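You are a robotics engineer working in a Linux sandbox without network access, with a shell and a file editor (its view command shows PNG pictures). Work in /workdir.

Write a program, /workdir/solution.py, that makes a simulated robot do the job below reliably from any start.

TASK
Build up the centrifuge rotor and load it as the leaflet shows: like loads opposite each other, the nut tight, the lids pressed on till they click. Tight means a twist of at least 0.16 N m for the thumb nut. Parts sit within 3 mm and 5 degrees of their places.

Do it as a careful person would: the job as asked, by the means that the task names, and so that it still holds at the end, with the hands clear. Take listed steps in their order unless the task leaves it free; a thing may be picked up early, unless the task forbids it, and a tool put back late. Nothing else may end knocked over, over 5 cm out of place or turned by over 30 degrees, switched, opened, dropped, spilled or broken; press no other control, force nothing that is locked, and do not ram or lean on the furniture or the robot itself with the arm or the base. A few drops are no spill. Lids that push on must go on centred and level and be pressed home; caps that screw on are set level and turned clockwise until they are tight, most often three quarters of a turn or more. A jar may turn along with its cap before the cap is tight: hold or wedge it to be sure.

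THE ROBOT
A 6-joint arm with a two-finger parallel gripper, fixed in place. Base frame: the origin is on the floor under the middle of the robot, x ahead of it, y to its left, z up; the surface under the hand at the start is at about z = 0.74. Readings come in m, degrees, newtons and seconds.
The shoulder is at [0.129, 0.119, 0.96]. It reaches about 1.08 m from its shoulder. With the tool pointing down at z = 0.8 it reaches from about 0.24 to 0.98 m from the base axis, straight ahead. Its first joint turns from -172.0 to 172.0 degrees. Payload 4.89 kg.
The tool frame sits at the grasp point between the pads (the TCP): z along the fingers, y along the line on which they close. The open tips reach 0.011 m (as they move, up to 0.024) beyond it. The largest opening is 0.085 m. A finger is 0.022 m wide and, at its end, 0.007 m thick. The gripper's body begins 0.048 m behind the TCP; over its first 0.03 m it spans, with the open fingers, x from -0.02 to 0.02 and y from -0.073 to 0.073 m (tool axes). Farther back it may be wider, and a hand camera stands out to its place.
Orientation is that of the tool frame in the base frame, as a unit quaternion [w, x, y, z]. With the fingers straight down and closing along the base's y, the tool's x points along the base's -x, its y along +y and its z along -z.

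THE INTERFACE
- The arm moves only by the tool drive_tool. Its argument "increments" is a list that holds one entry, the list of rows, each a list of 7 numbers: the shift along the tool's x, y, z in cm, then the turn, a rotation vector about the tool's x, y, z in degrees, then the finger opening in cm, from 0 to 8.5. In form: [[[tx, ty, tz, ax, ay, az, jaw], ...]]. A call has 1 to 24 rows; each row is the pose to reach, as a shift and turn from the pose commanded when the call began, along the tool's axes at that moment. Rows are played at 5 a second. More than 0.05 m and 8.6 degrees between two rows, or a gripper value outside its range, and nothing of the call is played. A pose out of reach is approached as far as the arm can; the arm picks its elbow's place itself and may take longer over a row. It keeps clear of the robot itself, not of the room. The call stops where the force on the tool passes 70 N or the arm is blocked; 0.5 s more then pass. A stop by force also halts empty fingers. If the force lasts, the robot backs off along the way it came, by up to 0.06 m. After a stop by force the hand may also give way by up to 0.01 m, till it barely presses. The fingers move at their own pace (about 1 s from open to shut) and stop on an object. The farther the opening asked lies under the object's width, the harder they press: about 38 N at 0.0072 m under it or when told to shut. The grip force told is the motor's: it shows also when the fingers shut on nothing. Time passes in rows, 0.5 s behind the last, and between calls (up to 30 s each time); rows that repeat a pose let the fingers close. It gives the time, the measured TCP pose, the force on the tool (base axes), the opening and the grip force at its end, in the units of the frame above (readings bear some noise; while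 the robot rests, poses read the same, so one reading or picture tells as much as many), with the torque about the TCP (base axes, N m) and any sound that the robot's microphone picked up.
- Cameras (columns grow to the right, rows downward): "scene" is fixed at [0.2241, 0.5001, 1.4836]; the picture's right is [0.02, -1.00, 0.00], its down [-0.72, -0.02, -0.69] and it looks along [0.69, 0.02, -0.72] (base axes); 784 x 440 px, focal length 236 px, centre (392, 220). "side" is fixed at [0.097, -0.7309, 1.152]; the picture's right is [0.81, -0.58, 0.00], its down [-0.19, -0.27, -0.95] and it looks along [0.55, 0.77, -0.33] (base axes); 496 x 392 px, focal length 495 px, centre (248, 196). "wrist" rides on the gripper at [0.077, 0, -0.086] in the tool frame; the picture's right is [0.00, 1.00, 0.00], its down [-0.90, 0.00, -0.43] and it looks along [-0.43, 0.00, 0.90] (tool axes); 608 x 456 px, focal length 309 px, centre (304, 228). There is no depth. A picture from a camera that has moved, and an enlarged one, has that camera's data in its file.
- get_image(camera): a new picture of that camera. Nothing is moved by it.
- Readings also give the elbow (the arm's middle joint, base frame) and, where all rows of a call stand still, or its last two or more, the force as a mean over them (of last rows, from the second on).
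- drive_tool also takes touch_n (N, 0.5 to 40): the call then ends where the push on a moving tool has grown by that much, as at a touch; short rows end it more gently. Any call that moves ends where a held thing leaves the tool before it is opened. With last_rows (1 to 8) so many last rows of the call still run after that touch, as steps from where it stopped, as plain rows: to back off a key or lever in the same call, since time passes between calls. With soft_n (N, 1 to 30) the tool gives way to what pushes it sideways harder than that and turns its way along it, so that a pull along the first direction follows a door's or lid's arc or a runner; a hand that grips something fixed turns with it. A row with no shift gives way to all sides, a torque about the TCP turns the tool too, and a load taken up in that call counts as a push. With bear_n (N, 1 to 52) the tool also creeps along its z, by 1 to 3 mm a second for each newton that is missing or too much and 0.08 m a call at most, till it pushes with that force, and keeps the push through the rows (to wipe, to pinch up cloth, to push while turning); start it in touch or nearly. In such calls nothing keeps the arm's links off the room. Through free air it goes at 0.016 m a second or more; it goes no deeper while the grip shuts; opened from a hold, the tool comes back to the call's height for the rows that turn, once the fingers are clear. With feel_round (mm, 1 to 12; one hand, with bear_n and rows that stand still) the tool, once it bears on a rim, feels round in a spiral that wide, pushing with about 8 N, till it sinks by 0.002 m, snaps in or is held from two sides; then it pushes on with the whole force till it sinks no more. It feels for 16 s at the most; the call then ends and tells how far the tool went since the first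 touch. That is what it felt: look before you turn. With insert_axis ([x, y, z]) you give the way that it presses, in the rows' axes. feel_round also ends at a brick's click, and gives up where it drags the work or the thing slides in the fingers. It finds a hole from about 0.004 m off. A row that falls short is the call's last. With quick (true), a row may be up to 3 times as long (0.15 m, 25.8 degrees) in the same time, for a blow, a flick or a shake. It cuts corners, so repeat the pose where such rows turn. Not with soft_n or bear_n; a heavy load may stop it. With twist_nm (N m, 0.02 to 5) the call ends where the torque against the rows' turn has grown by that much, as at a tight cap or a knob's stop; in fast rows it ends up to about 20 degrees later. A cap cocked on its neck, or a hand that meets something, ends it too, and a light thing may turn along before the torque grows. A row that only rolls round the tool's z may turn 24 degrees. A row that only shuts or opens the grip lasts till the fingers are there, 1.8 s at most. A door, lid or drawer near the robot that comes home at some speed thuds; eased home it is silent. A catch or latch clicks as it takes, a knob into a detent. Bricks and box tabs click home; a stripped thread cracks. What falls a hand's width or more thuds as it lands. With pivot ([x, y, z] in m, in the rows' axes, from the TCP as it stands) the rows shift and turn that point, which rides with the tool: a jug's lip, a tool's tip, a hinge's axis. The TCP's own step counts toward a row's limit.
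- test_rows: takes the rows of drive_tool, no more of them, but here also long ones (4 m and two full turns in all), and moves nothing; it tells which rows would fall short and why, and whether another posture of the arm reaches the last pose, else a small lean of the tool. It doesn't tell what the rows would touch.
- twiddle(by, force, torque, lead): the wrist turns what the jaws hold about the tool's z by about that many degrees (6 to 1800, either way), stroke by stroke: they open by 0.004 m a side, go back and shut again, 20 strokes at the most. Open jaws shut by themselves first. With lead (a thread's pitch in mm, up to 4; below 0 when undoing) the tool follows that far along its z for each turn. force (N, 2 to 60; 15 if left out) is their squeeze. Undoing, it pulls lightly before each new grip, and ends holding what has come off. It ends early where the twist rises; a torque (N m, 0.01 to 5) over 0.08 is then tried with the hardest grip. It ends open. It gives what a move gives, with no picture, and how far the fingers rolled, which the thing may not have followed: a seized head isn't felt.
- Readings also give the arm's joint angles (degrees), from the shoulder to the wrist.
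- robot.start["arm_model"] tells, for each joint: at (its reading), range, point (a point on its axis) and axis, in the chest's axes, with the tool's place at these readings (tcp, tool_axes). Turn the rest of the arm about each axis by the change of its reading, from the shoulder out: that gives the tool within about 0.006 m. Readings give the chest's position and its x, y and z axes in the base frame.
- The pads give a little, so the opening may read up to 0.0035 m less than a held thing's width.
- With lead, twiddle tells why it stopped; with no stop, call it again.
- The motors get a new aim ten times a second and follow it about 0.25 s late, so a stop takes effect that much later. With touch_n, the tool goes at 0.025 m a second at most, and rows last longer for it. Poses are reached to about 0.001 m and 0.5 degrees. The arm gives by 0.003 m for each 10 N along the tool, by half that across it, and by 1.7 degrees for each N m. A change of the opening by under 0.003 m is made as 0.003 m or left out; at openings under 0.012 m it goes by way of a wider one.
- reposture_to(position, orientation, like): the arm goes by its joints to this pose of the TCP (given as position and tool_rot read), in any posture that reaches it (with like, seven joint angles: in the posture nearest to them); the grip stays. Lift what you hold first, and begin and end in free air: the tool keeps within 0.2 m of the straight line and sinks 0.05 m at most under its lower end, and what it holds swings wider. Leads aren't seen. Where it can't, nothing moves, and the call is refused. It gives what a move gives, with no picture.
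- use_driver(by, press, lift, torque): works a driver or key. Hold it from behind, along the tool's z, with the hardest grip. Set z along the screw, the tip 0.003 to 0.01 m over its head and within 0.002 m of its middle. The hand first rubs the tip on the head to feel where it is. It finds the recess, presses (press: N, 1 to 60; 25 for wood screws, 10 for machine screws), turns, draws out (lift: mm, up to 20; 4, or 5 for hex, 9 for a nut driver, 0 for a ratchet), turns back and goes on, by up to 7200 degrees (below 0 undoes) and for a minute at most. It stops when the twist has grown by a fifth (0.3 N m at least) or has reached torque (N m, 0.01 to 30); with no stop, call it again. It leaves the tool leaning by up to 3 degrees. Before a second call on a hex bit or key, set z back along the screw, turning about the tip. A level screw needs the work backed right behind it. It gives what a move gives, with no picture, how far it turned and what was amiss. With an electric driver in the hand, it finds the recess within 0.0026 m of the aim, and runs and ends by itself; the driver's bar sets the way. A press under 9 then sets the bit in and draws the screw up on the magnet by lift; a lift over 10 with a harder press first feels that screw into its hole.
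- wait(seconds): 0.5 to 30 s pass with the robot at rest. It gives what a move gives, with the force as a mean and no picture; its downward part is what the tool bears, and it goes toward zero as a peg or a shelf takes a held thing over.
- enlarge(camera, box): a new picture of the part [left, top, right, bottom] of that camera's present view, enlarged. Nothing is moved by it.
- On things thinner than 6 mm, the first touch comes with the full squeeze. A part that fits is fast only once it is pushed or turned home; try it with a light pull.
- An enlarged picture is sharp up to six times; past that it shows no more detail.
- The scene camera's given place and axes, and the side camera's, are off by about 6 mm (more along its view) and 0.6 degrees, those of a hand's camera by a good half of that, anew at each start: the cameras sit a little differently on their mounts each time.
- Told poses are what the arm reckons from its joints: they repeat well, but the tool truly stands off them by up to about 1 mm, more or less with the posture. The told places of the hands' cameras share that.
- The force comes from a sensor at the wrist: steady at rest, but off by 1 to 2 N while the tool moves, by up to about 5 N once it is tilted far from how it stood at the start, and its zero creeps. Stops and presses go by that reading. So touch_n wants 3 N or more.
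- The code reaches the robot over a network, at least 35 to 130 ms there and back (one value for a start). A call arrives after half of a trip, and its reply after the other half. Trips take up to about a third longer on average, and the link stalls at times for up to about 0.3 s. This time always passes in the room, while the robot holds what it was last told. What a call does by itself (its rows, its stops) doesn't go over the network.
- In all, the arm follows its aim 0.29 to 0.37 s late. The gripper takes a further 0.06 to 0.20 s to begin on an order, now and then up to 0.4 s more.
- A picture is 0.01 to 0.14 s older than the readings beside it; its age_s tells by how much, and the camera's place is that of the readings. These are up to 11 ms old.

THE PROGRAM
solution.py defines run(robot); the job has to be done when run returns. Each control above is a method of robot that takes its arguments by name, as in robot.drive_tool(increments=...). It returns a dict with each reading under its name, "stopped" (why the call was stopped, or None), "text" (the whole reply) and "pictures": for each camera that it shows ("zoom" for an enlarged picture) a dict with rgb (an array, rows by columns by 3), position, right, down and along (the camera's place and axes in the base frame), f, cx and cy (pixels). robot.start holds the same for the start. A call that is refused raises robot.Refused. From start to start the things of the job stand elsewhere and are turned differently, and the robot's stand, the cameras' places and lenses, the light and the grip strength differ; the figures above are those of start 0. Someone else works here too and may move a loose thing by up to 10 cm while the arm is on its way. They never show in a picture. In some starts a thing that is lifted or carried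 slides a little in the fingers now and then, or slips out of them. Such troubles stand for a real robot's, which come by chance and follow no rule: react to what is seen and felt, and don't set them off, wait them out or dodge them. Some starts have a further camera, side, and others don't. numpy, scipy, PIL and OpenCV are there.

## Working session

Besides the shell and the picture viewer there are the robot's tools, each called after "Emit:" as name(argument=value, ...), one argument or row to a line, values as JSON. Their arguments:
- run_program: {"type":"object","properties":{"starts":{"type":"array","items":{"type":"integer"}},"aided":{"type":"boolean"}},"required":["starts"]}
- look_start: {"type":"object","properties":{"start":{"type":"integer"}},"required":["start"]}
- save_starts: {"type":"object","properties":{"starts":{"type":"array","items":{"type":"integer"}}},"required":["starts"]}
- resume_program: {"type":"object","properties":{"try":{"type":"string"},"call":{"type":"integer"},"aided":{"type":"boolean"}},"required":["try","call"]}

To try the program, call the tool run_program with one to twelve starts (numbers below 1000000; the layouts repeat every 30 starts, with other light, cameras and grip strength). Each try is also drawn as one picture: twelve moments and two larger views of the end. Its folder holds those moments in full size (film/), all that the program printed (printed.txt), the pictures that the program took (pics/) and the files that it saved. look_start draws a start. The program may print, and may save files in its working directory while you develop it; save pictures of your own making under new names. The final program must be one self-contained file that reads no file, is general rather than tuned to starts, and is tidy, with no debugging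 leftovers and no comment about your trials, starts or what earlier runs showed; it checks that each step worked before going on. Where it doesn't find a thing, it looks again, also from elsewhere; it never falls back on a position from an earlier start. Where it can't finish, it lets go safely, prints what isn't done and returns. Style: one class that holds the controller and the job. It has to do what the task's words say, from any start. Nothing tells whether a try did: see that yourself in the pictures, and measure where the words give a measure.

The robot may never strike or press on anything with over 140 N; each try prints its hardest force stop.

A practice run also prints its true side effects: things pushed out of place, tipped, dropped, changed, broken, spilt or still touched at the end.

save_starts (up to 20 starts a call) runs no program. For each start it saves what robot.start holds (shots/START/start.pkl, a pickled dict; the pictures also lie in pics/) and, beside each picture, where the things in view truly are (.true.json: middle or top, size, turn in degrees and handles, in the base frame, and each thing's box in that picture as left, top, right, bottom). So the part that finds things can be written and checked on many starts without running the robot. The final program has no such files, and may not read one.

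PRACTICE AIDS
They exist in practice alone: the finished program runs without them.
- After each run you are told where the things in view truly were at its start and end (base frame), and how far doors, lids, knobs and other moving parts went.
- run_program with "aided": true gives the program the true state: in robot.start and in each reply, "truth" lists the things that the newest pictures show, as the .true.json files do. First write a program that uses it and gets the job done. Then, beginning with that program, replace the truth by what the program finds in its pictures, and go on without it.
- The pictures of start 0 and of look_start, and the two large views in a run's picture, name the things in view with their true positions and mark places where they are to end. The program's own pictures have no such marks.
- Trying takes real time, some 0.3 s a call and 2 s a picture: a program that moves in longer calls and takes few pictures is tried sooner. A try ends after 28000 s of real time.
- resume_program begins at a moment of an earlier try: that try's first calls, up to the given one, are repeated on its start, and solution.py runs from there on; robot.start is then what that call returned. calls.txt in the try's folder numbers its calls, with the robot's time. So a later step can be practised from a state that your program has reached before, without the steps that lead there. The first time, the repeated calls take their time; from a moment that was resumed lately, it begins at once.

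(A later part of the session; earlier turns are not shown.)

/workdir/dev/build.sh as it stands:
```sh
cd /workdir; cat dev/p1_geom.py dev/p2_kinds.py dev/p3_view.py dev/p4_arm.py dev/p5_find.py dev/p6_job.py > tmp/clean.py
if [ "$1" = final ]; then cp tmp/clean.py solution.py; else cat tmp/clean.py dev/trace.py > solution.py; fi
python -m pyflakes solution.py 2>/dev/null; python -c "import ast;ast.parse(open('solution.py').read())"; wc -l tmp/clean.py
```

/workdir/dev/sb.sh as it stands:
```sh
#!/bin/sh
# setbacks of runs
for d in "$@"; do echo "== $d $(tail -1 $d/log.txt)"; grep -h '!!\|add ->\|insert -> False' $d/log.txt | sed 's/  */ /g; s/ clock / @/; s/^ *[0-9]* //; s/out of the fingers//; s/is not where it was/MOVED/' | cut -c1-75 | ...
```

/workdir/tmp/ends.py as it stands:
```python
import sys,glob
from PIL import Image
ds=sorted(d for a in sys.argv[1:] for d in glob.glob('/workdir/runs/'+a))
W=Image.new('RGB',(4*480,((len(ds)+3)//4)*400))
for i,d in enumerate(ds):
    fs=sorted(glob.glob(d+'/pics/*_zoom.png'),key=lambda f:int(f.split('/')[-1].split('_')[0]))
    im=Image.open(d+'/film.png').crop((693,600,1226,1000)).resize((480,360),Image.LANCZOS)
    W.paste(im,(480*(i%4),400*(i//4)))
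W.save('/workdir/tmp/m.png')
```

Emit:
run_program(
  starts=[135,136,137,138,139,140,141],
)

```text
start 135: the program ran to its end; ended at 1182 s after 614 calls; force stops 0; side effects: none; picture: runs/034_start135/film.png
truly, at the start (base frame, m): rotor stand middle [0.56, 0.308, 0.787], turned 92.0 degrees; centrifuge rotor middle [0.702, 0.606, 0.758], turned -157.0 degrees; rotor bucket middle [0.464, 0.466, 0.773], turned 118.0 degrees; tube adapter middle [0.438, 0.129, 0.776], turned 156.0 degrees; culture tube middle [0.715, 0.137, 0.795], turned -102.0 degrees; culture tube middle [0.705, 0.088, 0.795], turned -102.0 degrees; rotor bucket middle [0.512, 0.604, 0.773], turned -157.0 degrees; tube adapter middle [0.675, -0.077, 0.776], turned -82.0 degrees; culture tube middle [0.766, 0.126, 0.795], turned -102.0 degrees; culture tube middle [0.756, 0.077, 0.795], turned -102.0 degrees; rotor bucket middle [0.733, 0.432, 0.773], turned -152.0 degrees; tube adapter middle [0.532, 0.045, 0.776], turned -3.0 degrees; specimen bottle middle [0.598, 0.097, 0.79], turned 169.0 degrees; rotor bucket middle [0.444, 0.708, 0.773], turned -107.0 degrees; tube adapter middle [0.852, -0.174, 0.776], turned 154.0 degrees; specimen bottle middle [0.744, 0.217, 0.79], turned -166.0 degrees
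truly, at the end (base frame, m): rotor stand middle [0.56, 0.308, 0.787], turned 92.0 degrees; centrifuge rotor middle [0.56, 0.308, 0.804], turned -178.0 degrees; rotor bucket middle [0.562, 0.242, 0.785], turned 2.0 degrees; tube adapter middle [0.493, 0.307, 0.792], turned -88.0 degrees; culture tube middle [0.624, 0.322, 0.812], turned -12.0 degrees; culture tube middle [0.491, 0.319, 0.812], turned -36.0 degrees; rotor bucket middle [0.558, 0.374, 0.785], turned -178.0 degrees; tube adapter middle [0.626, 0.31, 0.792], turned 92.0 degrees; culture tube middle [0.624, 0.297, 0.812], turned -91.0 degrees; culture tube middle [0.493, 0.295, 0.812], turned -92.0 degrees; rotor bucket middle [0.626, 0.31, 0.785], turned -88.0 degrees; tube adapter middle [0.558, 0.374, 0.792], turned 2.0 degrees; specimen bottle middle [0.562, 0.241, 0.812], turned 166.0 degrees; rotor bucket middle [0.494, 0.306, 0.785], turned -88.0 degrees; tube adapter middle [0.562, 0.242, 0.792], turned -178.0 degrees; specimen bottle middle [0.559, 0.375, 0.812], turned -146.0 degrees
The rotor is built up and loaded.

start 136: the program ran to its end; ended at 1302 s after 707 calls; force stops 0; side effects: none; picture: runs/034_start136/film.png
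truly, at the start (base frame, m): rotor stand middle [0.703, 0.246, 0.787], turned -79.0 degrees; centrifuge rotor middle [0.783, 0.646, 0.758], turned 23.0 degrees; rotor bucket middle [0.545, 0.13, 0.773], turned -101.0 degrees; tube adapter middle [0.456, 0.039, 0.776], turned 2.0 degrees; culture tube middle [0.664, 0.06, 0.795], turned -90.0 degrees; culture tube middle [0.664, 0.01, 0.795], turned -90.0 degrees; rotor bucket middle [0.515, 0.71, 0.773], turned 170.0 degrees; tube adapter middle [0.48, -0.019, 0.776], turned -6.0 degrees; culture tube middle [0.716, 0.06, 0.795], turned -90.0 degrees; culture tube middle [0.716, 0.01, 0.795], turned -90.0 degrees; rotor bucket middle [0.725, 0.425, 0.773], turned -111.0 degrees; tube adapter middle [0.564, 0.039, 0.776], turned 70.0 degrees; specimen bottle middle [0.829, 0.086, 0.79], turned 74.0 degrees; rotor bucket middle [0.544, 0.541, 0.773], turned 18.0 degrees; tube adapter middle [0.544, 0.224, 0.776], turned 29.0 degrees; specimen bottle middle [0.605, -0.041, 0.79], turned -138.0 degrees
truly, at the end (base frame, m): rotor stand middle [0.703, 0.246, 0.787], turned -79.0 degrees; centrifuge rotor middle [0.703, 0.246, 0.804], turned 11.0 degrees; rotor bucket middle [0.69, 0.311, 0.785], turned -169.0 degrees; tube adapter middle [0.638, 0.233, 0.792], turned 101.0 degrees; culture tube middle [0.635, 0.246, 0.812], turned -171.0 degrees; culture tube middle [0.641, 0.221, 0.812], turned -116.0 degrees; rotor bucket middle [0.716, 0.181, 0.785], turned -169.0 degrees; tube adapter middle [0.767, 0.258, 0.792], turned -79.0 degrees; culture tube middle [0.764, 0.269, 0.812], turned -35.0 degrees; culture tube middle [0.768, 0.245, 0.812], turned -163.0 degrees; rotor bucket middle [0.768, 0.258, 0.785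], turned 101.0 degrees; tube adapter middle [0.69, 0.31, 0.792], turned 11.0 degrees; specimen bottle middle [0.716, 0.18, 0.812], turned 90.0 degrees; rotor bucket middle [0.638, 0.233, 0.785], turned -79.0 degrees; tube adapter middle [0.716, 0.18, 0.792], turned 11.0 degrees; specimen bottle middle [0.69, 0.309, 0.812], turned -106.0 degrees
The rotor is built up and loaded.

start 137: the program ran to its end; ended at 1131 s after 601 calls; force stops 0; side effects: none; picture: runs/034_start137/film.png
truly, at the start (base frame, m): rotor stand middle [0.439, 0.275, 0.787], turned -15.0 degrees; centrifuge rotor middle [0.736, 0.595, 0.758], turned -23.0 degrees; rotor bucket middle [0.643, 0.356, 0.773], turned 88.0 degrees; tube adapter middle [0.342, 0.059, 0.776], turned -153.0 degrees; culture tube middle [0.564, 0.06, 0.795], turned -90.0 degrees; culture tube middle [0.564, 0.01, 0.795], turned -90.0 degrees; rotor bucket middle [0.441, 0.603, 0.773], turned 49.0 degrees; tube adapter middle [0.442, -0.006, 0.776], turned -177.0 degrees; culture tube middle [0.616, 0.06, 0.795], turned -90.0 degrees; culture tube middle [0.616, 0.01, 0.795], turned -90.0 degrees; rotor bucket middle [0.433, 0.434, 0.773], turned -168.0 degrees; tube adapter middle [0.344, -0.181, 0.776], turned -43.0 degrees; specimen bottle middle [0.663, -0.117, 0.79], turned 25.0 degrees; rotor bucket middle [0.551, 0.493, 0.773], turned 166.0 degrees; tube adapter middle [0.745, -0.07, 0.776], turned -93.0 degrees; specimen bottle middle [0.621, 0.187, 0.79], turned -140.0 degrees
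truly, at the end (base frame, m): rotor stand middle [0.439, 0.275, 0.787], turned -15.0 degrees; centrifuge rotor middle [0.439, 0.275, 0.804], turned -105.0 degrees; rotor bucket middle [0.376, 0.293, 0.785], turned 75.0 degrees; tube adapter middle [0.504, 0.259, 0.792], turned -105.0 degrees; culture tube middle [0.373, 0.282, 0.812], turned -43.0 degrees; culture tube middle [0.38, 0.306, 0.812], turned -17.0 degrees; rotor bucket middle [0.457, 0.339, 0.785], turned -15.0 degrees; tube adapter middle [0.376, 0.294, 0.792], turned -105.0 degrees; culture tube middle [0.508, 0.271, 0.812], turned 12.0 degrees; culture tube middle [0.502, 0.247, 0.812], turned -101.0 degrees; rotor bucket middle [0.423, 0.212, 0.785], turned 165.0 degrees; tube adapter middle [0.458, 0.339, 0.792], turned -15.0 degrees; specimen bottle middle [0.458, 0.34, 0.812], turned 59.0 degrees; rotor bucket middle [0.503, 0.259, 0.785], turned -105.0 degrees; tube adapter middle [0.423, 0.212, 0.792], turned -14.0 degrees; specimen bottle middle [0.424, 0.212, 0.812], turned -132.0 degrees
The rotor is built up and loaded.

start 138: the program ran to its end; ended at 1159 s after 640 calls; force stops 0; side effects: none; picture: runs/034_start138/film.png
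truly, at the start (base frame, m): rotor stand middle [0.583, 0.189, 0.787], turned -178.0 degrees; centrifuge rotor middle [0.816, 0.501, 0.758], turned 71.0 degrees; rotor bucket middle [0.409, 0.414, 0.773], turned 147.0 degrees; tube adapter middle [0.736, 0.046, 0.776], turned -137.0 degrees; culture tube middle [0.664, -0.04, 0.795], turned -90.0 degrees; culture tube middle [0.664, -0.09, 0.795], turned -90.0 degrees; rotor bucket middle [0.465, 0.525, 0.773], turned -116.0 degrees; tube adapter middle [0.565, -0.386, 0.776], turned 10.0 degrees; culture tube middle [0.716, -0.04, 0.795], turned -90.0 degrees; culture tube middle [0.716, -0.09, 0.795], turned -90.0 degrees; rotor bucket middle [0.588, 0.039, 0.773], turned 14.0 degrees; tube adapter middle [0.432, -0.267, 0.776], turned -151.0 degrees; specimen bottle middle [0.496, -0.023, 0.79], turned 108.0 degrees; rotor bucket middle [0.639, 0.452, 0.773], turned -125.0 degrees; tube adapter middle [0.583, -0.05, 0.776], turned 178.0 degrees; specimen bottle middle [0.74, 0.186, 0.79], turned -39.0 degrees
truly, at the end (base frame, m): rotor stand middle [0.583, 0.189, 0.787], turned -178.0 degrees; centrifuge rotor middle [0.583, 0.189, 0.804], turned 92.0 degrees; rotor bucket middle [0.586, 0.122, 0.785], turned -178.0 degrees; tube adapter middle [0.517, 0.187, 0.792], turned -88.0 degrees; culture tube middle [0.518, 0.2, 0.812], turned 26.0 degrees; culture tube middle [0.519, 0.175, 0.812], turned -50.0 degrees; rotor bucket middle [0.517, 0.187, 0.785], turned -88.0 degrees; tube adapter middle [0.65, 0.191, 0.792], turned 92.0 degrees; culture tube middle [0.651, 0.178, 0.812], turned -52.0 degrees; culture tube middle [0.65, 0.203, 0.812], turned 29.0 degrees; rotor bucket middle [0.582, 0.256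, 0.785], turned 2.0 degrees; tube adapter middle [0.582, 0.256, 0.792], turned -177.0 degrees; specimen bottle middle [0.582, 0.256, 0.812], turned 135.0 degrees; rotor bucket middle [0.649, 0.191, 0.785], turned -88.0 degrees; tube adapter middle [0.586, 0.123, 0.792], turned -178.0 degrees; specimen bottle middle [0.586, 0.124, 0.812], turned -27.0 degrees
The rotor is built up and loaded.

start 139: the program ran to its end; ended at 1427 s after 793 calls; force stops 0; side effects: none; picture: runs/034_start139/film.png
truly, at the start (base frame, m): rotor stand middle [0.409, 0.114, 0.787], turned 97.0 degrees; centrifuge rotor middle [0.638, 0.541, 0.758], turned -167.0 degrees; rotor bucket middle [0.366, 0.344, 0.773], turned -90.0 degrees; tube adapter middle [0.301, -0.149, 0.776], turned -167.0 degrees; culture tube middle [0.516, -0.04, 0.795], turned -92.0 degrees; culture tube middle [0.514, -0.09, 0.795], turned -92.0 degrees; rotor bucket middle [0.328, 0.55, 0.773], turned 51.0 degrees; tube adapter middle [0.503, -0.354, 0.776], turned -26.0 degrees; culture tube middle [0.568, -0.042, 0.795], turned -92.0 degrees; culture tube middle [0.566, -0.092, 0.795], turned -92.0 degrees; rotor bucket middle [0.584, 0.175, 0.773], turned 97.0 degrees; tube adapter middle [0.586, 0.04, 0.776], turned 100.0 degrees; specimen bottle middle [0.639, 0.03, 0.79], turned -83.0 degrees; rotor bucket middle [0.605, 0.332, 0.773], turned -84.0 degrees; tube adapter middle [0.339, -0.063, 0.776], turned -84.0 degrees; specimen bottle middle [0.666, -0.116, 0.79], turned -86.0 degrees
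truly, at the end (base frame, m): rotor stand middle [0.409, 0.114, 0.787], turned 97.0 degrees; centrifuge rotor middle [0.409, 0.114, 0.804], turned -174.0 degrees; rotor bucket middle [0.344, 0.107, 0.785], turned 96.0 degrees; tube adapter middle [0.474, 0.121, 0.792], turned -84.0 degrees; culture tube middle [0.474, 0.109, 0.812], turned -148.0 degrees; culture tube middle [0.472, 0.134, 0.812], turned -37.0 degrees; rotor bucket middle [0.475, 0.121, 0.785], turned -84.0 degrees; tube adapter middle [0.344, 0.107, 0.792], turned -83.0 degrees; culture tube middle [0.344, 0.095, 0.812], turned -165.0 degrees; culture tube middle [0.341, 0.119, 0.812], turned -50.0 degrees; rotor bucket middle [0.401, 0.179, 0.785], turned -174.0 degrees; tube adapter middle [0.416, 0.048, 0.792], turned 6.0 degrees; specimen bottle middle [0.402, 0.179, 0.812], turned -90.0 degrees; rotor bucket middle [0.416, 0.048, 0.785], turned -174.0 degrees; tube adapter middle [0.401, 0.179, 0.792], turned 7.0 degrees; specimen bottle middle [0.417, 0.047, 0.812], turned -101.0 degrees
The rotor is built up and loaded.

start 140: the program ran to its end; ended at 1317 s after 689 calls; force stops 0; side effects: none; picture: runs/034_start140/film.png
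truly, at the start (base frame, m): rotor stand middle [0.539, 0.275, 0.787], turned 73.0 degrees; centrifuge rotor middle [0.723, 0.651, 0.758], turned 3.0 degrees; rotor bucket middle [0.345, 0.469, 0.773], turned -123.0 degrees; tube adapter middle [0.333, -0.162, 0.776], turned 105.0 degrees; culture tube middle [0.564, 0.11, 0.795], turned -90.0 degrees; culture tube middle [0.564, 0.06, 0.795], turned -90.0 degrees; rotor bucket middle [0.351, 0.59, 0.773], turned -89.0 degrees; tube adapter middle [0.377, -0.073, 0.776], turned -123.0 degrees; culture tube middle [0.616, 0.11, 0.795], turned -90.0 degrees; culture tube middle [0.616, 0.06, 0.795], turned -90.0 degrees; rotor bucket middle [0.52, 0.468, 0.773], turned 30.0 degrees; tube adapter middle [0.432, 0.093, 0.776], turned 94.0 degrees; specimen bottle middle [0.505, 0.114, 0.79], turned 161.0 degrees; rotor bucket middle [0.442, 0.636, 0.773], turned 162.0 degrees; tube adapter middle [0.334, 0.236, 0.776], turned 19.0 degrees; specimen bottle middle [0.698, 0.005, 0.79], turned 30.0 degrees
truly, at the end (base frame, m): rotor stand middle [0.539, 0.275, 0.787], turned 73.0 degrees; centrifuge rotor middle [0.539, 0.275, 0.804], turned -17.0 degrees; rotor bucket middle [0.603, 0.256, 0.785], turned -107.0 degrees; tube adapter middle [0.475, 0.294, 0.792], turned -107.0 degrees; culture tube middle [0.604, 0.268, 0.812], turned -8.0 degrees; culture tube middle [0.597, 0.244, 0.812], turned -31.0 degrees; rotor bucket middle [0.476, 0.294, 0.785], turned -107.0 degrees; tube adapter middle [0.602, 0.256, 0.792], turned 73.0 degrees; culture tube middle [0.478, 0.306, 0.812], turned -13.0 degrees; culture tube middle [0.471, 0.282, 0.812], turned -125.0 degrees; rotor bucket middle [0.521, 0.211, 0.785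], turned -17.0 degrees; tube adapter middle [0.558, 0.34, 0.792], turned 163.0 degrees; specimen bottle middle [0.558, 0.34, 0.812], turned 174.0 degrees; rotor bucket middle [0.558, 0.339, 0.785], turned 163.0 degrees; tube adapter middle [0.52, 0.212, 0.792], turned -16.0 degrees; specimen bottle middle [0.521, 0.213, 0.812], turned 15.0 degrees
The rotor is built up and loaded.

start 141: the program ran to its end; ended at 1544 s after 802 calls; force stops 0; side effects: none; picture: runs/034_start141/film.png
truly, at the start (base frame, m): rotor stand middle [0.494, 0.214, 0.787], turned 0.0 degrees; centrifuge rotor middle [0.649, 0.548, 0.758], turned -89.0 degrees; rotor bucket middle [0.383, 0.388, 0.773], turned -105.0 degrees; tube adapter middle [0.404, -0.02, 0.776], turned -26.0 degrees; culture tube middle [0.635, 0.057, 0.795], turned -103.0 degrees; culture tube middle [0.624, 0.008, 0.795], turned -103.0 degrees; rotor bucket middle [0.431, 0.594, 0.773], turned -107.0 degrees; tube adapter middle [0.361, 0.058, 0.776], turned -25.0 degrees; culture tube middle [0.686, 0.046, 0.795], turned -103.0 degrees; culture tube middle [0.675, -0.003, 0.795], turned -103.0 degrees; rotor bucket middle [0.608, 0.394, 0.773], turned 144.0 degrees; tube adapter middle [0.52, 0.065, 0.776], turned -128.0 degrees; specimen bottle middle [0.509, -0.181, 0.79], turned 153.0 degrees; rotor bucket middle [0.471, 0.429, 0.773], turned 99.0 degrees; tube adapter middle [0.575, -0.146, 0.776], turned -104.0 degrees; specimen bottle middle [0.365, -0.094, 0.79], turned -59.0 degrees
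truly, at the end (base frame, m): rotor stand middle [0.494, 0.214, 0.787], turned 0.0 degrees; centrifuge rotor middle [0.494, 0.214, 0.804], turned -90.0 degrees; rotor bucket middle [0.56, 0.213, 0.785], turned -90.0 degrees; tube adapter middle [0.428, 0.215, 0.792], turned 90.0 degrees; culture tube middle [0.427, 0.203, 0.812], turned -139.0 degrees; culture tube middle [0.561, 0.225, 0.812], turned -15.0 degrees; rotor bucket middle [0.429, 0.215, 0.785], turned -90.0 degrees; tube adapter middle [0.56, 0.213, 0.792], turned -90.0 degrees; culture tube middle [0.427, 0.228, 0.812], turned -31.0 degrees; culture tube middle [0.561, 0.2, 0.812], turned -73.0 degrees; rotor bucket middle [0.494, 0.28, 0.785], turned -180.0 degrees; tube adapter middle [0.494, 0.279, 0.792], turned 0.0 degrees; specimen bottle middle [0.495, 0.146, 0.812], turned -167.0 degrees; rotor bucket middle [0.494, 0.148, 0.785], turned 0.0 degrees; tube adapter middle [0.495, 0.147, 0.792], turned 0.0 degrees; specimen bottle middle [0.493, 0.279, 0.812], turned 4.0 degrees
The rotor is built up and loaded.
```

```bash
cd /workdir; W=2500 sh dev/sb.sh runs/034_*; for d in runs/034_*; do echo $(grep -c "'snap'" $d/log.txt) $(grep -h "tighten ->" $d/log.txt); done; python3 tmp/ends.py '034_*'
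```

```text
== runs/034_start135 1565  614  END clock 1182.0 cpu 116 rss 559 MB
474 insert -> False left 30.5;

== runs/034_start136 1763  707  END clock 1301.6 cpu 157 rss 576 MB
102 !! travel the nut slipped  @167.5;116 add -> nut[668.4 362.5 -0.0|-1 t0.0] q0.75 r0.17;202 !! take the bucket slipped  @490.3;216 add -> bucket[518.4 728.6 20.0|171 t90.0] q0.50 r0.21;581 !! take the lid MOVED @1089.5;595 add -> lid[455.7 62.5 -0.0|60 t0.0] q0.52 r0.40;

== runs/034_start137 1581  601  END clock 1130.8 cpu 114 rss 558 MB

== runs/034_start138 1633  640  END clock 1159.3 cpu 114 rss 556 MB
471 insert -> False left 30.4;525 insert -> False left 31.1;

== runs/034_start139 2133  793  END clock 1426.6 cpu 326 rss 626 MB
101 !! take the nut slipped  @157.7;115 add -> nut[466.3 341.1 -0.0|-1 t0.0] q0.80 r0.19;156 !! travel the bucket slipped  @406.0;170 add -> bucket[444.0 309.3 20.0|-58 t90.0] q0.53 r0.21;236 add -> bucket[366.4 358.3 0.0|95 t0.0] q0.56 r0.28;377 !! take the blue adapter slipped  @763.9;391 add -> blue adapter[323.6 -141.1 25.5|-83 t90.0] q0.70 r0.40;

== runs/034_start140 2002  689  END clock 1317.5 cpu 301 rss 559 MB
155 !! take the bucket did not come between the fingers @411.2;169 add -> bucket[374.0 387.0 -0.0|59 t0.0] q0.52 r0.27;314 !! travel the yellow adapter slipped  @663.1;328 add -> yellow adapter[577.2 315.8 93.0|13 t76.9] q0.67 r0.41;

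== runs/034_start141 2446  802  END clock 1544.3 cpu 489 rss 553 MB
242 !! take the blue adapter slipped  @522.4;256 add -> blue adapter[355.2 36.3 16.5|-32 t90.0] q0.66 r0.40;261 !! take the blue adapter lies otherwise than thought @564.5;266 !! take the blue adapter lies otherwise than thought @570.0;333 !! take the yellow adapter slipped  @683.5;347 add -> yellow adapter[544.4 75.1 30.3|-62 t90.8] q0.63 r0.37;380 !! travel the tube slipped  @811.7;394 add -> tube[492.8 422.9 8.0|121 t89.0] q0.48 r0.13;398 !! shove the yellow adapter could not be gripped where it lay @876.5;412 add -> yellow adapter[514.7 3.1 16.5|147 t90.0] q0.58 r0.33;423 !! travel the yellow adapter slipped  @929.5;437 add -> yellow adapter[492.8 13.3 16.5|38 t90.0] q0.59 r0.34;611 !! take the bottle lies otherwise than thought @1223.7;

4 507 123 tighten -> q0.88 [559.0 307.7 82.6|0 t0.0]
4 591 148 tighten -> q0.85 [703.0 246.0 83.4|-0 t0.0]
4 531 123 tighten -> q0.85 [439.0 275.2 82.4|0 t0.0]
4 475 124 tighten -> q0.86 [582.3 189.7 82.7|0 t0.0]
4 534 146 tighten -> q0.89 [409.0 114.1 82.4|0 t0.0]
4 496 123 tighten -> q0.87 [539.1 275.2 82.9|-0 t0.0]
4 503 123 tighten -> q0.86 [493.8 214.0 82.2|0 t0.0]
```

View /workdir/tmp/m.png

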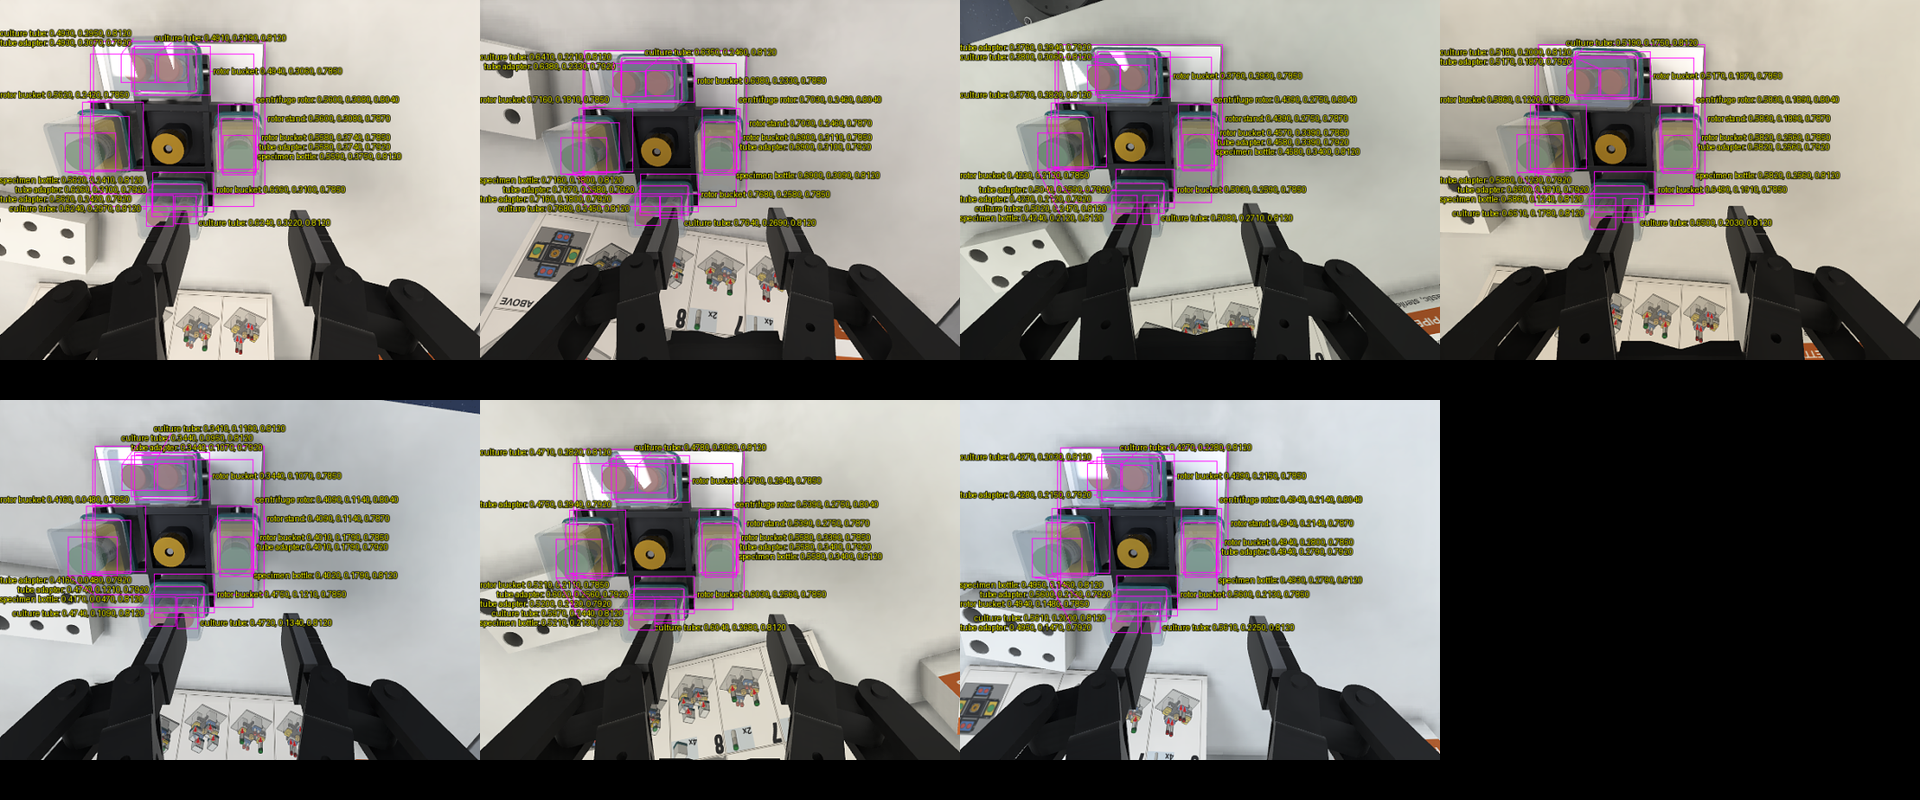

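```bash
cd /workdir; grep -ho "'heard': '[^']*'" runs/03[0-4]_*/log.txt | sort | uniq -c; grep -h "twidd" runs/034_start13[56]/log.txt | cut -c1-220; sh dev/build.sh final; cmp solution.py tmp/clean.py && cp solution.py old/final_035.py; tail -22 solution.py
```

```text
    108 'heard': 'snap'
      9 'heard': 'thud'
 413  118    . twidd 1800 15 0.3 1.5 z 117.6 [0.0, -0.5, 0.4] [0.08, 0.02, 0.01] 0.0449  {'fingers rolled': 1060.0}
 466  119    . twidd 1800 15 0.3 1.5 z 116.0 [-0.3, -0.1, 0.4] [0.03, -0.04, 0.02] 0.0445  {'fingers rolled': 900.0}
 503  120    . twidd 1800 15 0.3 1.5 z 116.0 [0.0, -0.2, 0.0] [0.02, 0.04, 0.0] 0.0441 the twist at the wrist rose to the torque asked for {'fingers rolled': 200.0}
 492  143    . twidd 1800 15 0.3 1.5 z 117.4 [-0.2, -0.3, -0.4] [0.02, 0.0, 0.05] 0.044  {'fingers rolled': 1060.0}
 551  144    . twidd 1800 15 0.3 1.5 z 115.5 [-0.3, -0.7, 0.0] [0.07, -0.03, 0.04] 0.042  {'fingers rolled': 900.0}
 586  145    . twidd 1800 15 0.3 1.5 z 115.2 [-0.1, -0.3, 0.1] [0.01, 0.01, 0.03] 0.0429 the twist at the wrist rose to the torque asked for {'fingers rolled': 200.0}
1654 tmp/clean.py
        for _ in range(50):
            if seat.done or self.setbacks > 18:
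                break
            try:
                self.advance(seat)
            except Exception as trouble:
                print('Setback: %s.' % trouble)
                self.setbacks += 1
        return seat.done

    def work(self):
        for seat in self.seats:
            if not self.fill(seat):
                break
        self.withdraw()
        undone = collections.Counter(seat.kind.name for seat in self.seats if not seat.done)
        print('Not fitted: %s.' % ', '.join('%d x %s' % (count, name) for name, count in undone.items())
              if undone else 'The rotor is built up and loaded.')


def run(robot):
    RotorJob(robot).work()
```

Emit:
run_program(
  starts=[142,143,144,145,146,147,148],
)

```text
start 142: the program ran to its end; ended at 1264 s after 653 calls; force stops 0; side effects: none; picture: runs/035_start142/film.png
truly, at the start (base frame, m): rotor stand middle [0.639, 0.199, 0.787], turned -91.0 degrees; centrifuge rotor middle [0.689, 0.587, 0.758], turned 73.0 degrees; rotor bucket middle [0.467, 0.429, 0.773], turned 23.0 degrees; tube adapter middle [0.468, 0.286, 0.776], turned 1.0 degrees; culture tube middle [0.664, 0.06, 0.795], turned -90.0 degrees; culture tube middle [0.664, 0.01, 0.795], turned -90.0 degrees; rotor bucket middle [0.459, 0.54, 0.773], turned 18.0 degrees; tube adapter middle [0.504, 0.218, 0.776], turned 85.0 degrees; culture tube middle [0.716, 0.06, 0.795], turned -90.0 degrees; culture tube middle [0.716, 0.01, 0.795], turned -90.0 degrees; rotor bucket middle [0.566, 0.421, 0.773], turned -77.0 degrees; tube adapter middle [0.483, -0.114, 0.776], turned 32.0 degrees; specimen bottle middle [0.6, -0.085, 0.79], turned -140.0 degrees; rotor bucket middle [0.734, 0.417, 0.773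], turned -165.0 degrees; tube adapter middle [0.684, -0.119, 0.776], turned 42.0 degrees; specimen bottle middle [0.896, -0.059, 0.79], turned -176.0 degrees
truly, at the end (base frame, m): rotor stand middle [0.639, 0.199, 0.787], turned -91.0 degrees; centrifuge rotor middle [0.639, 0.199, 0.804], turned -2.0 degrees; rotor bucket middle [0.705, 0.197, 0.785], turned 88.0 degrees; tube adapter middle [0.574, 0.201, 0.792], turned 88.0 degrees; culture tube middle [0.575, 0.189, 0.812], turned -24.0 degrees; culture tube middle [0.576, 0.213, 0.812], turned 13.0 degrees; rotor bucket middle [0.573, 0.201, 0.785], turned 88.0 degrees; tube adapter middle [0.706, 0.197, 0.792], turned 88.0 degrees; culture tube middle [0.707, 0.184, 0.812], turned -130.0 degrees; culture tube middle [0.707, 0.209, 0.812], turned 14.0 degrees; rotor bucket middle [0.638, 0.133, 0.785], turned 178.0 degrees; tube adapter middle [0.638, 0.132, 0.792], turned -2.0 degrees; specimen bottle middle [0.638, 0.131, 0.812], turned -112.0 degrees; rotor bucket middle [0.642, 0.265, 0.785], turned 178.0 degrees; tube adapter middle [0.642, 0.265, 0.792], turned -2.0 degrees; specimen bottle middle [0.642, 0.266, 0.812], turned -152.0 degrees
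Setback: the tube is not where it was.
Setback: the lid is not where it was.
The rotor is built up and loaded.

start 143: the program ran to its end; ended at 1310 s after 697 calls; force stops 0; side effects: none; picture: runs/035_start143/film.png
truly, at the start (base frame, m): rotor stand middle [0.536, 0.282, 0.787], turned 1.0 degrees; centrifuge rotor middle [0.538, 0.698, 0.758], turned 33.0 degrees; rotor bucket middle [0.29, 0.484, 0.773], turned 69.0 degrees; tube adapter middle [0.371, 0.213, 0.776], turned 116.0 degrees; culture tube middle [0.484, 0.08, 0.795], turned -88.0 degrees; culture tube middle [0.486, 0.03, 0.795], turned -88.0 degrees; rotor bucket middle [0.36, 0.672, 0.773], turned 146.0 degrees; tube adapter middle [0.502, -0.088, 0.776], turned -18.0 degrees; culture tube middle [0.536, 0.082, 0.795], turned -88.0 degrees; culture tube middle [0.538, 0.032, 0.795], turned -88.0 degrees; rotor bucket middle [0.366, 0.318, 0.773], turned 83.0 degrees; tube adapter middle [0.308, 0.099, 0.776], turned 143.0 degrees; specimen bottle middle [0.32, -0.184, 0.79], turned -117.0 degrees; rotor bucket middle [0.482, 0.458, 0.773], turned 140.0 degrees; tube adapter middle [0.593, -0.222, 0.776], turned 168.0 degrees; specimen bottle middle [0.644, 0.102, 0.79], turned -72.0 degrees
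truly, at the end (base frame, m): rotor stand middle [0.536, 0.282, 0.787], turned 1.0 degrees; centrifuge rotor middle [0.536, 0.282, 0.804], turned 0.0 degrees; rotor bucket middle [0.47, 0.282, 0.785], turned 90.0 degrees; tube adapter middle [0.602, 0.283, 0.792], turned -90.0 degrees; culture tube middle [0.604, 0.27, 0.812], turned -63.0 degrees; culture tube middle [0.603, 0.296, 0.812], turned 27.0 degrees; rotor bucket middle [0.536, 0.348, 0.785], turned -180.0 degrees; tube adapter middle [0.47, 0.282, 0.792], turned 90.0 degrees; culture tube middle [0.471, 0.294, 0.812], turned 3.0 degrees; culture tube middle [0.472, 0.269, 0.812], turned -23.0 degrees; rotor bucket middle [0.601, 0.283, 0.785], turned 90.0 degrees; tube adapter middle [0.537, 0.349, 0.792], turned -180.0 degrees; specimen bottle middle [0.536, 0.35, 0.812], turned -33.0 degrees; rotor bucket middle [0.537, 0.216, 0.785], turned -180.0 degrees; tube adapter middle [0.537, 0.217, 0.792], turned -180.0 degrees; specimen bottle middle [0.537, 0.218, 0.812], turned -87.0 degrees
Setback: the rotor slipped out of the fingers.
Setback: the bucket slipped out of the fingers.
The rotor is built up and loaded.

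start 144: the program ran to its end; ended at 1237 s after 659 calls; force stops 0; side effects: none; picture: runs/035_start144/film.png
truly, at the start (base frame, m): rotor stand middle [0.528, 0.241, 0.787], turned -86.0 degrees; centrifuge rotor middle [0.728, 0.609, 0.758], turned -43.0 degrees; rotor bucket middle [0.363, 0.209, 0.773], turned 24.0 degrees; tube adapter middle [0.387, 0.103, 0.776], turned -93.0 degrees; culture tube middle [0.538, 0.073, 0.795], turned -90.0 degrees; culture tube middle [0.537, 0.023, 0.795], turned -90.0 degrees; rotor bucket middle [0.389, 0.499, 0.773], turned -76.0 degrees; tube adapter middle [0.44, -0.039, 0.776], turned -99.0 degrees; culture tube middle [0.59, 0.073, 0.795], turned -90.0 degrees; culture tube middle [0.589, 0.023, 0.795], turned -90.0 degrees; rotor bucket middle [0.514, 0.483, 0.773], turned 21.0 degrees; tube adapter middle [0.436, 0.035, 0.776], turned -157.0 degrees; specimen bottle middle [0.686, -0.011, 0.79], turned -17.0 degrees; rotor bucket middle [0.671, 0.325, 0.773], turned 80.0 degrees; tube adapter middle [0.587, -0.269, 0.776], turned -9.0 degrees; specimen bottle middle [0.522, -0.119, 0.79], turned -70.0 degrees
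truly, at the end (base frame, m): rotor stand middle [0.528, 0.241, 0.787], turned -86.0 degrees; centrifuge rotor middle [0.528, 0.241, 0.804], turned -87.0 degrees; rotor bucket middle [0.526, 0.306, 0.785], turned 3.0 degrees; tube adapter middle [0.594, 0.244, 0.792], turned 93.0 degrees; culture tube middle [0.462, 0.225, 0.812], turned -53.0 degrees; culture tube middle [0.596, 0.232, 0.812], turned -76.0 degrees; rotor bucket middle [0.594, 0.244, 0.785], turned -87.0 degrees; tube adapter middle [0.463, 0.238, 0.792], turned -87.0 degrees; culture tube middle [0.461, 0.25, 0.812], turned -51.0 degrees; culture tube middle [0.595, 0.257, 0.812], turned 23.0 degrees; rotor bucket middle [0.463, 0.237, 0.785], turned 93.0 degrees; tube adapter middle [0.526, 0.307, 0.792], turned -177.0 degrees; specimen bottle middle [0.527, 0.307, 0.812], turned 15.0 degrees; rotor bucket middle [0.532, 0.175, 0.785], turned 3.0 degrees; tube adapter middle [0.533, 0.175, 0.792], turned 3.0 degrees; specimen bottle middle [0.533, 0.173, 0.812], turned -41.0 degrees
Setback: the bucket slipped out of the fingers.
Setback: the blue adapter slipped out of the fingers.
Setback: the blue adapter lies otherwise than thought.
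The rotor is built up and loaded.

start 145: the program ran to its end; ended at 1143 s after 604 calls; force stops 0; side effects: none; picture: runs/035_start145/film.png
truly, at the start (base frame, m): rotor stand middle [0.62, 0.235, 0.787], turned -90.0 degrees; centrifuge rotor middle [0.715, 0.608, 0.758], turned -71.0 degrees; rotor bucket middle [0.78, 0.341, 0.773], turned 38.0 degrees; tube adapter middle [0.521, 0.038, 0.776], turned 137.0 degrees; culture tube middle [0.642, 0.064, 0.795], turned -87.0 degrees; culture tube middle [0.644, 0.014, 0.795], turned -87.0 degrees; rotor bucket middle [0.557, 0.632, 0.773], turned 91.0 degrees; tube adapter middle [0.442, 0.08, 0.776], turned -63.0 degrees; culture tube middle [0.693, 0.067, 0.795], turned -87.0 degrees; culture tube middle [0.696, 0.017, 0.795], turned -87.0 degrees; rotor bucket middle [0.46, 0.218, 0.773], turned 16.0 degrees; tube adapter middle [0.453, -0.107, 0.776], turned -96.0 degrees; specimen bottle middle [0.443, 0.153, 0.79], turned 11.0 degrees; rotor bucket middle [0.463, 0.398, 0.773], turned -6.0 degrees; tube adapter middle [0.576, -0.147, 0.776], turned 170.0 degrees; specimen bottle middle [0.455, -0.032, 0.79], turned -178.0 degrees
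truly, at the end (base frame, m): rotor stand middle [0.62, 0.235, 0.787], turned -90.0 degrees; centrifuge rotor middle [0.62, 0.235, 0.804], turned -90.0 degrees; rotor bucket middle [0.619, 0.168, 0.785], turned 0.0 degrees; tube adapter middle [0.553, 0.235, 0.792], turned -90.0 degrees; culture tube middle [0.686, 0.222, 0.812], turned -79.0 degrees; culture tube middle [0.555, 0.222, 0.812], turned -51.0 degrees; rotor bucket middle [0.553, 0.235, 0.785], turned 90.0 degrees; tube adapter middle [0.686, 0.235, 0.792], turned 89.0 degrees; culture tube middle [0.555, 0.247, 0.812], turned 36.0 degrees; culture tube middle [0.685, 0.247, 0.812], turned 20.0 degrees; rotor bucket middle [0.62, 0.301, 0.785], turned 180.0 degrees; tube adapter middle [0.621, 0.3, 0.792], turned 0.0 degrees; specimen bottle middle [0.621, 0.3, 0.812], turned 26.0 degrees; rotor bucket middle [0.687, 0.235, 0.785], turned 90.0 degrees; tube adapter middle [0.619, 0.168, 0.792], turned 180.0 degrees; specimen bottle middle [0.619, 0.17, 0.812], turned -144.0 degrees
The rotor is built up and loaded.

start 146: the program ran to its end; ended at 1324 s after 684 calls; force stops 0; side effects: none; picture: runs/035_start146/film.png
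truly, at the start (base frame, m): rotor stand middle [0.456, 0.3, 0.787], turned -92.0 degrees; centrifuge rotor middle [0.618, 0.655, 0.758], turned -15.0 degrees; rotor bucket middle [0.45, 0.531, 0.773], turned 67.0 degrees; tube adapter middle [0.599, 0.178, 0.776], turned 129.0 degrees; culture tube middle [0.564, 0.06, 0.795], turned -90.0 degrees; culture tube middle [0.564, 0.01, 0.795], turned -90.0 degrees; rotor bucket middle [0.349, 0.509, 0.773], turned -129.0 degrees; tube adapter middle [0.369, -0.27, 0.776], turned -97.0 degrees; culture tube middle [0.616, 0.06, 0.795], turned -90.0 degrees; culture tube middle [0.616, 0.01, 0.795], turned -90.0 degrees; rotor bucket middle [0.55, 0.479, 0.773], turned -165.0 degrees; tube adapter middle [0.319, 0.209, 0.776], turned -103.0 degrees; specimen bottle middle [0.419, 0.043, 0.79], turned -107.0 degrees; rotor bucket middle [0.429, 0.659, 0.773], turned 75.0 degrees; tube adapter middle [0.533, -0.274, 0.776], turned -115.0 degrees; specimen bottle middle [0.477, 0.155, 0.79], turned 153.0 degrees
truly, at the end (base frame, m): rotor stand middle [0.456, 0.3, 0.787], turned -92.0 degrees; centrifuge rotor middle [0.456, 0.3, 0.804], turned -92.0 degrees; rotor bucket middle [0.391, 0.303, 0.785], turned 88.0 degrees; tube adapter middle [0.521, 0.296, 0.792], turned -92.0 degrees; culture tube middle [0.389, 0.29, 0.812], turned -2.0 degrees; culture tube middle [0.39, 0.315, 0.812], turned 29.0 degrees; rotor bucket middle [0.458, 0.367, 0.785], turned 178.0 degrees; tube adapter middle [0.39, 0.303, 0.792], turned 88.0 degrees; culture tube middle [0.52, 0.284, 0.812], turned -96.0 degrees; culture tube middle [0.521, 0.308, 0.812], turned 9.0 degrees; rotor bucket middle [0.522, 0.297, 0.785], turned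 -92.0 degrees; tube adapter middle [0.458, 0.366, 0.792], turned 178.0 degrees; specimen bottle middle [0.458, 0.365, 0.812], turned -64.0 degrees; rotor bucket middle [0.453, 0.235, 0.785], turned -2.0 degrees; tube adapter middle [0.452, 0.235, 0.792], turned -2.0 degrees; specimen bottle middle [0.452, 0.233, 0.812], turned 164.0 degrees
Setback: the bucket did not come between the fingers.
Setback: the tube is not where it was.
Setback: the lid did not come between the fingers.
The rotor is built up and loaded.

start 147: the program ran to its end; ended at 1214 s after 638 calls; force stops 0; side effects: none; picture: runs/035_start147/film.png
truly, at the start (base frame, m): rotor stand middle [0.73, -0.214, 0.787], turned -52.0 degrees; centrifuge rotor middle [1.083, -0.01, 0.758], turned -41.0 degrees; rotor bucket middle [0.857, 0.059, 0.773], turned 135.0 degrees; tube adapter middle [0.286, -0.399, 0.776], turned -132.0 degrees; culture tube middle [0.669, -0.413, 0.795], turned -124.0 degrees; culture tube middle [0.641, -0.455, 0.795], turned -124.0 degrees; rotor bucket middle [0.918, 0.205, 0.773], turned -65.0 degrees; tube adapter middle [0.496, -0.515, 0.776], turned 9.0 degrees; culture tube middle [0.712, -0.442, 0.795], turned -124.0 degrees; culture tube middle [0.684, -0.484, 0.795], turned -124.0 degrees; rotor bucket middle [0.843, -0.083, 0.773], turned 11.0 degrees; tube adapter middle [0.414, -0.388, 0.776], turned 127.0 degrees; specimen bottle middle [0.605, -0.079, 0.79], turned 128.0 degrees; rotor bucket middle [0.958, 0.088, 0.773], turned 162.0 degrees; tube adapter middle [0.591, -0.615, 0.776], turned -85.0 degrees; specimen bottle middle [0.861, -0.29, 0.79], turned 48.0 degrees
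truly, at the end (base frame, m): rotor stand middle [0.73, -0.214, 0.787], turned -52.0 degrees; centrifuge rotor middle [0.73, -0.214, 0.804], turned -143.0 degrees; rotor bucket middle [0.678, -0.254, 0.785], turned 127.0 degrees; tube adapter middle [0.678, -0.254, 0.792], turned -53.0 degrees; culture tube middle [0.789, -0.184, 0.812], turned -139.0 degrees; culture tube middle [0.669, -0.245, 0.812], turned -54.0 degrees; rotor bucket middle [0.77, -0.266, 0.785], turned 37.0 degrees; tube adapter middle [0.782, -0.174, 0.792], turned -53.0 degrees; culture tube middle [0.684, -0.265, 0.812], turned -109.0 degrees; culture tube middle [0.774, -0.165, 0.812], turned -110.0 degrees; rotor bucket middle [0.783, -0.174, 0.785], turned -52.0 degrees; tube adapter middle [0.77, -0.267, 0.792], turned -143.0 degrees; specimen bottle middle [0.771, -0.268, 0.812], turned 135.0 degrees; rotor bucket middle [0.69, -0.162, 0.785], turned -143.0 degrees; tube adapter middle [0.69, -0.162, 0.792], turned 37.0 degrees; specimen bottle middle [0.691, -0.163, 0.812], turned 51.0 degrees
Setback: the bucket did not come between the fingers.
The rotor is built up and loaded.

start 148: the program ran to its end; ended at 1863 s after 925 calls; force stops 0; side effects: none; picture: runs/035_start148/film.png
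truly, at the start (base frame, m): rotor stand middle [0.463, 0.217, 0.787], turned -167.0 degrees; centrifuge rotor middle [0.521, 0.608, 0.758], turned -102.0 degrees; rotor bucket middle [0.291, 0.157, 0.773], turned 88.0 degrees; tube adapter middle [0.412, 0.043, 0.776], turned 83.0 degrees; culture tube middle [0.514, 0.06, 0.795], turned -90.0 degrees; culture tube middle [0.514, 0.01, 0.795], turned -90.0 degrees; rotor bucket middle [0.317, 0.581, 0.773], turned -140.0 degrees; tube adapter middle [0.291, -0.056, 0.776], turned 166.0 degrees; culture tube middle [0.566, 0.06, 0.795], turned -90.0 degrees; culture tube middle [0.566, 0.01, 0.795], turned -90.0 degrees; rotor bucket middle [0.312, 0.402, 0.773], turned 83.0 degrees; tube adapter middle [0.442, -0.136, 0.776], turned 88.0 degrees; specimen bottle middle [0.612, 0.067, 0.79], turned 144.0 degrees; rotor bucket middle [0.392, 0.427, 0.773], turned 80.0 degrees; tube adapter middle [0.433, -0.053, 0.776], turned -128.0 degrees; specimen bottle middle [0.487, -0.265, 0.79], turned 147.0 degrees
truly, at the end (base frame, m): rotor stand middle [0.463, 0.217, 0.787], turned -167.0 degrees; centrifuge rotor middle [0.463, 0.217, 0.804], turned -167.0 degrees; rotor bucket middle [0.478, 0.153, 0.785], turned 14.0 degrees; tube adapter middle [0.412, 0.043, 0.776], turned 83.0 degrees; culture tube middle [0.514, 0.06, 0.795], turned -90.0 degrees; culture tube middle [0.514, 0.01, 0.795], turned -90.0 degrees; rotor bucket middle [0.398, 0.202, 0.785], turned 103.0 degrees; tube adapter middle [0.291, -0.056, 0.776], turned 166.0 degrees; culture tube middle [0.566, 0.06, 0.795], turned -90.0 degrees; culture tube middle [0.566, 0.01, 0.795], turned -90.0 degrees; rotor bucket middle [0.527, 0.232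, 0.785], turned -77.0 degrees; tube adapter middle [0.442, -0.136, 0.776], turned 88.0 degrees; specimen bottle middle [0.612, 0.067, 0.79], turned 144.0 degrees; rotor bucket middle [0.478, 0.333, 0.779], turned 94.0 degrees; tube adapter middle [0.433, -0.053, 0.776], turned -128.0 degrees; specimen bottle middle [0.487, -0.265, 0.79], turned 147.0 degrees
Setback: the bucket slipped out of the fingers.
Setback: the bucket slipped out of the fingers.
Setback: the bucket could not be gripped where it lay.
Not fitted: 1 x bucket, 2 x blue adapter, 2 x yellow adapter, 4 x tube, 2 x bottle, 4 x lid.
```

```bash
cd /workdir; cat runs/035_start148/printed.txt; wc -l runs/035_start148/calls.txt; ls runs/035_start148/pics | wc -l; awk '{print $1,$2,$4}' runs/035_start148/calls.txt | sed -n '125,330p' | awk '{printf "%s:%d:%s ", $1,$2,substr($3,1,1)}'
```

```text
Setback: the bucket slipped out of the fingers.
Setback: the bucket slipped out of the fingers.
Setback: the bucket could not be gripped where it lay.
Not fitted: 1 x bucket, 2 x blue adapter, 2 x yellow adapter, 4 x tube, 2 x bottle, 4 x lid.
925 runs/035_start148/calls.txt
772
125:359:g 126:361:d 127:361:e 128:363:d 129:366:d 130:368:d 131:369:d 132:374:d 133:374:e 134:375:e 135:376:d 136:379:d 137:380:d 138:380:e 139:382:d 140:386:d 141:388:d 142:389:d 143:391:d 144:391:e 145:391:t 146:396:d 147:397:d 148:397:g 149:400:d 150:400:e 151:401:d 152:404:d 153:406:d 154:407:d 155:409:d 156:410:d 157:412:d 158:412:t 159:416:d 160:417:g 161:417:t 162:420:d 163:420:g 164:420:t 165:424:d 166:424:g 167:424:t 168:428:d 169:428:g 170:461:d 171:462:d 172:462:g 173:464:d 174:464:g 175:465:d 176:465:g 177:467:d 178:467:g 179:469:d 180:469:g 181:470:d 182:470:g 183:472:d 184:472:g 185:473:d 186:474:g 187:475:d 188:475:g 189:477:d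 190:477:g 191:479:d 192:479:g 193:480:d 194:480:g 195:482:d 196:482:g 197:483:d 198:484:g 199:485:d 200:485:g 201:487:d 202:487:g 203:489:d 204:489:g 205:490:d 206:490:g 207:494:d 208:494:g 209:495:d 210:495:g 211:497:d 212:497:g 213:499:d 214:499:g 215:501:d 216:501:g 217:502:d 218:503:g 219:505:d 220:505:g 221:506:d 222:506:g 223:508:d 224:508:g 225:509:d 226:510:g 227:512:d 228:512:g 229:513:d 230:513:g 231:515:d 232:515:g 233:517:d 234:517:g 235:547:t 236:552:d 237:552:g 238:553:d 239:554:e 240:555:d 241:558:d 242:560:d 243:561:d 244:566:d 245:569:d 246:569:e 247:571:d 248:574:d 249:576:d 250:577:d 251:579:d 252:579:e 253:579:t 254:584:d 255:585:g 256:586:d 257:587:e 258:588:d 259:591:d 260:593:d 261:594:d 262:597:d 263:598:d 264:600:d 265:600:t 266:603:d 267:604:g 268:604:t 269:607:d 270:607:g 271:608:t 272:611:d 273:611:g 274:611:t 275:615:d 276:615:g 277:649:d 278:650:d 279:650:g 280:652:d 281:652:g 282:654:d 283:654:g 284:655:d 285:655:g 286:657:d 287:657:g 288:659:d 289:659:g 290:661:d 291:661:g 292:662:d 293:662:g 294:664:d 295:664:g 296:666:d 297:666:g 298:668:d 299:668:g 300:669:d 301:669:g 302:671:d 303:672:g 304:673:d 305:673:g 306:675:d 307:675:g 308:676:d 309:677:g 310:680:d 311:680:g 312:682:d 313:682:g 314:684:d 315:684:g 316:685:d 317:686:g 318:688:d 319:688:g 320:689:d 321:689:g 322:692:d 323:692:g 324:693:d 325:693:g 326:695:d 327:695:g 328:697:d 329:697:g 330:699:d 
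```

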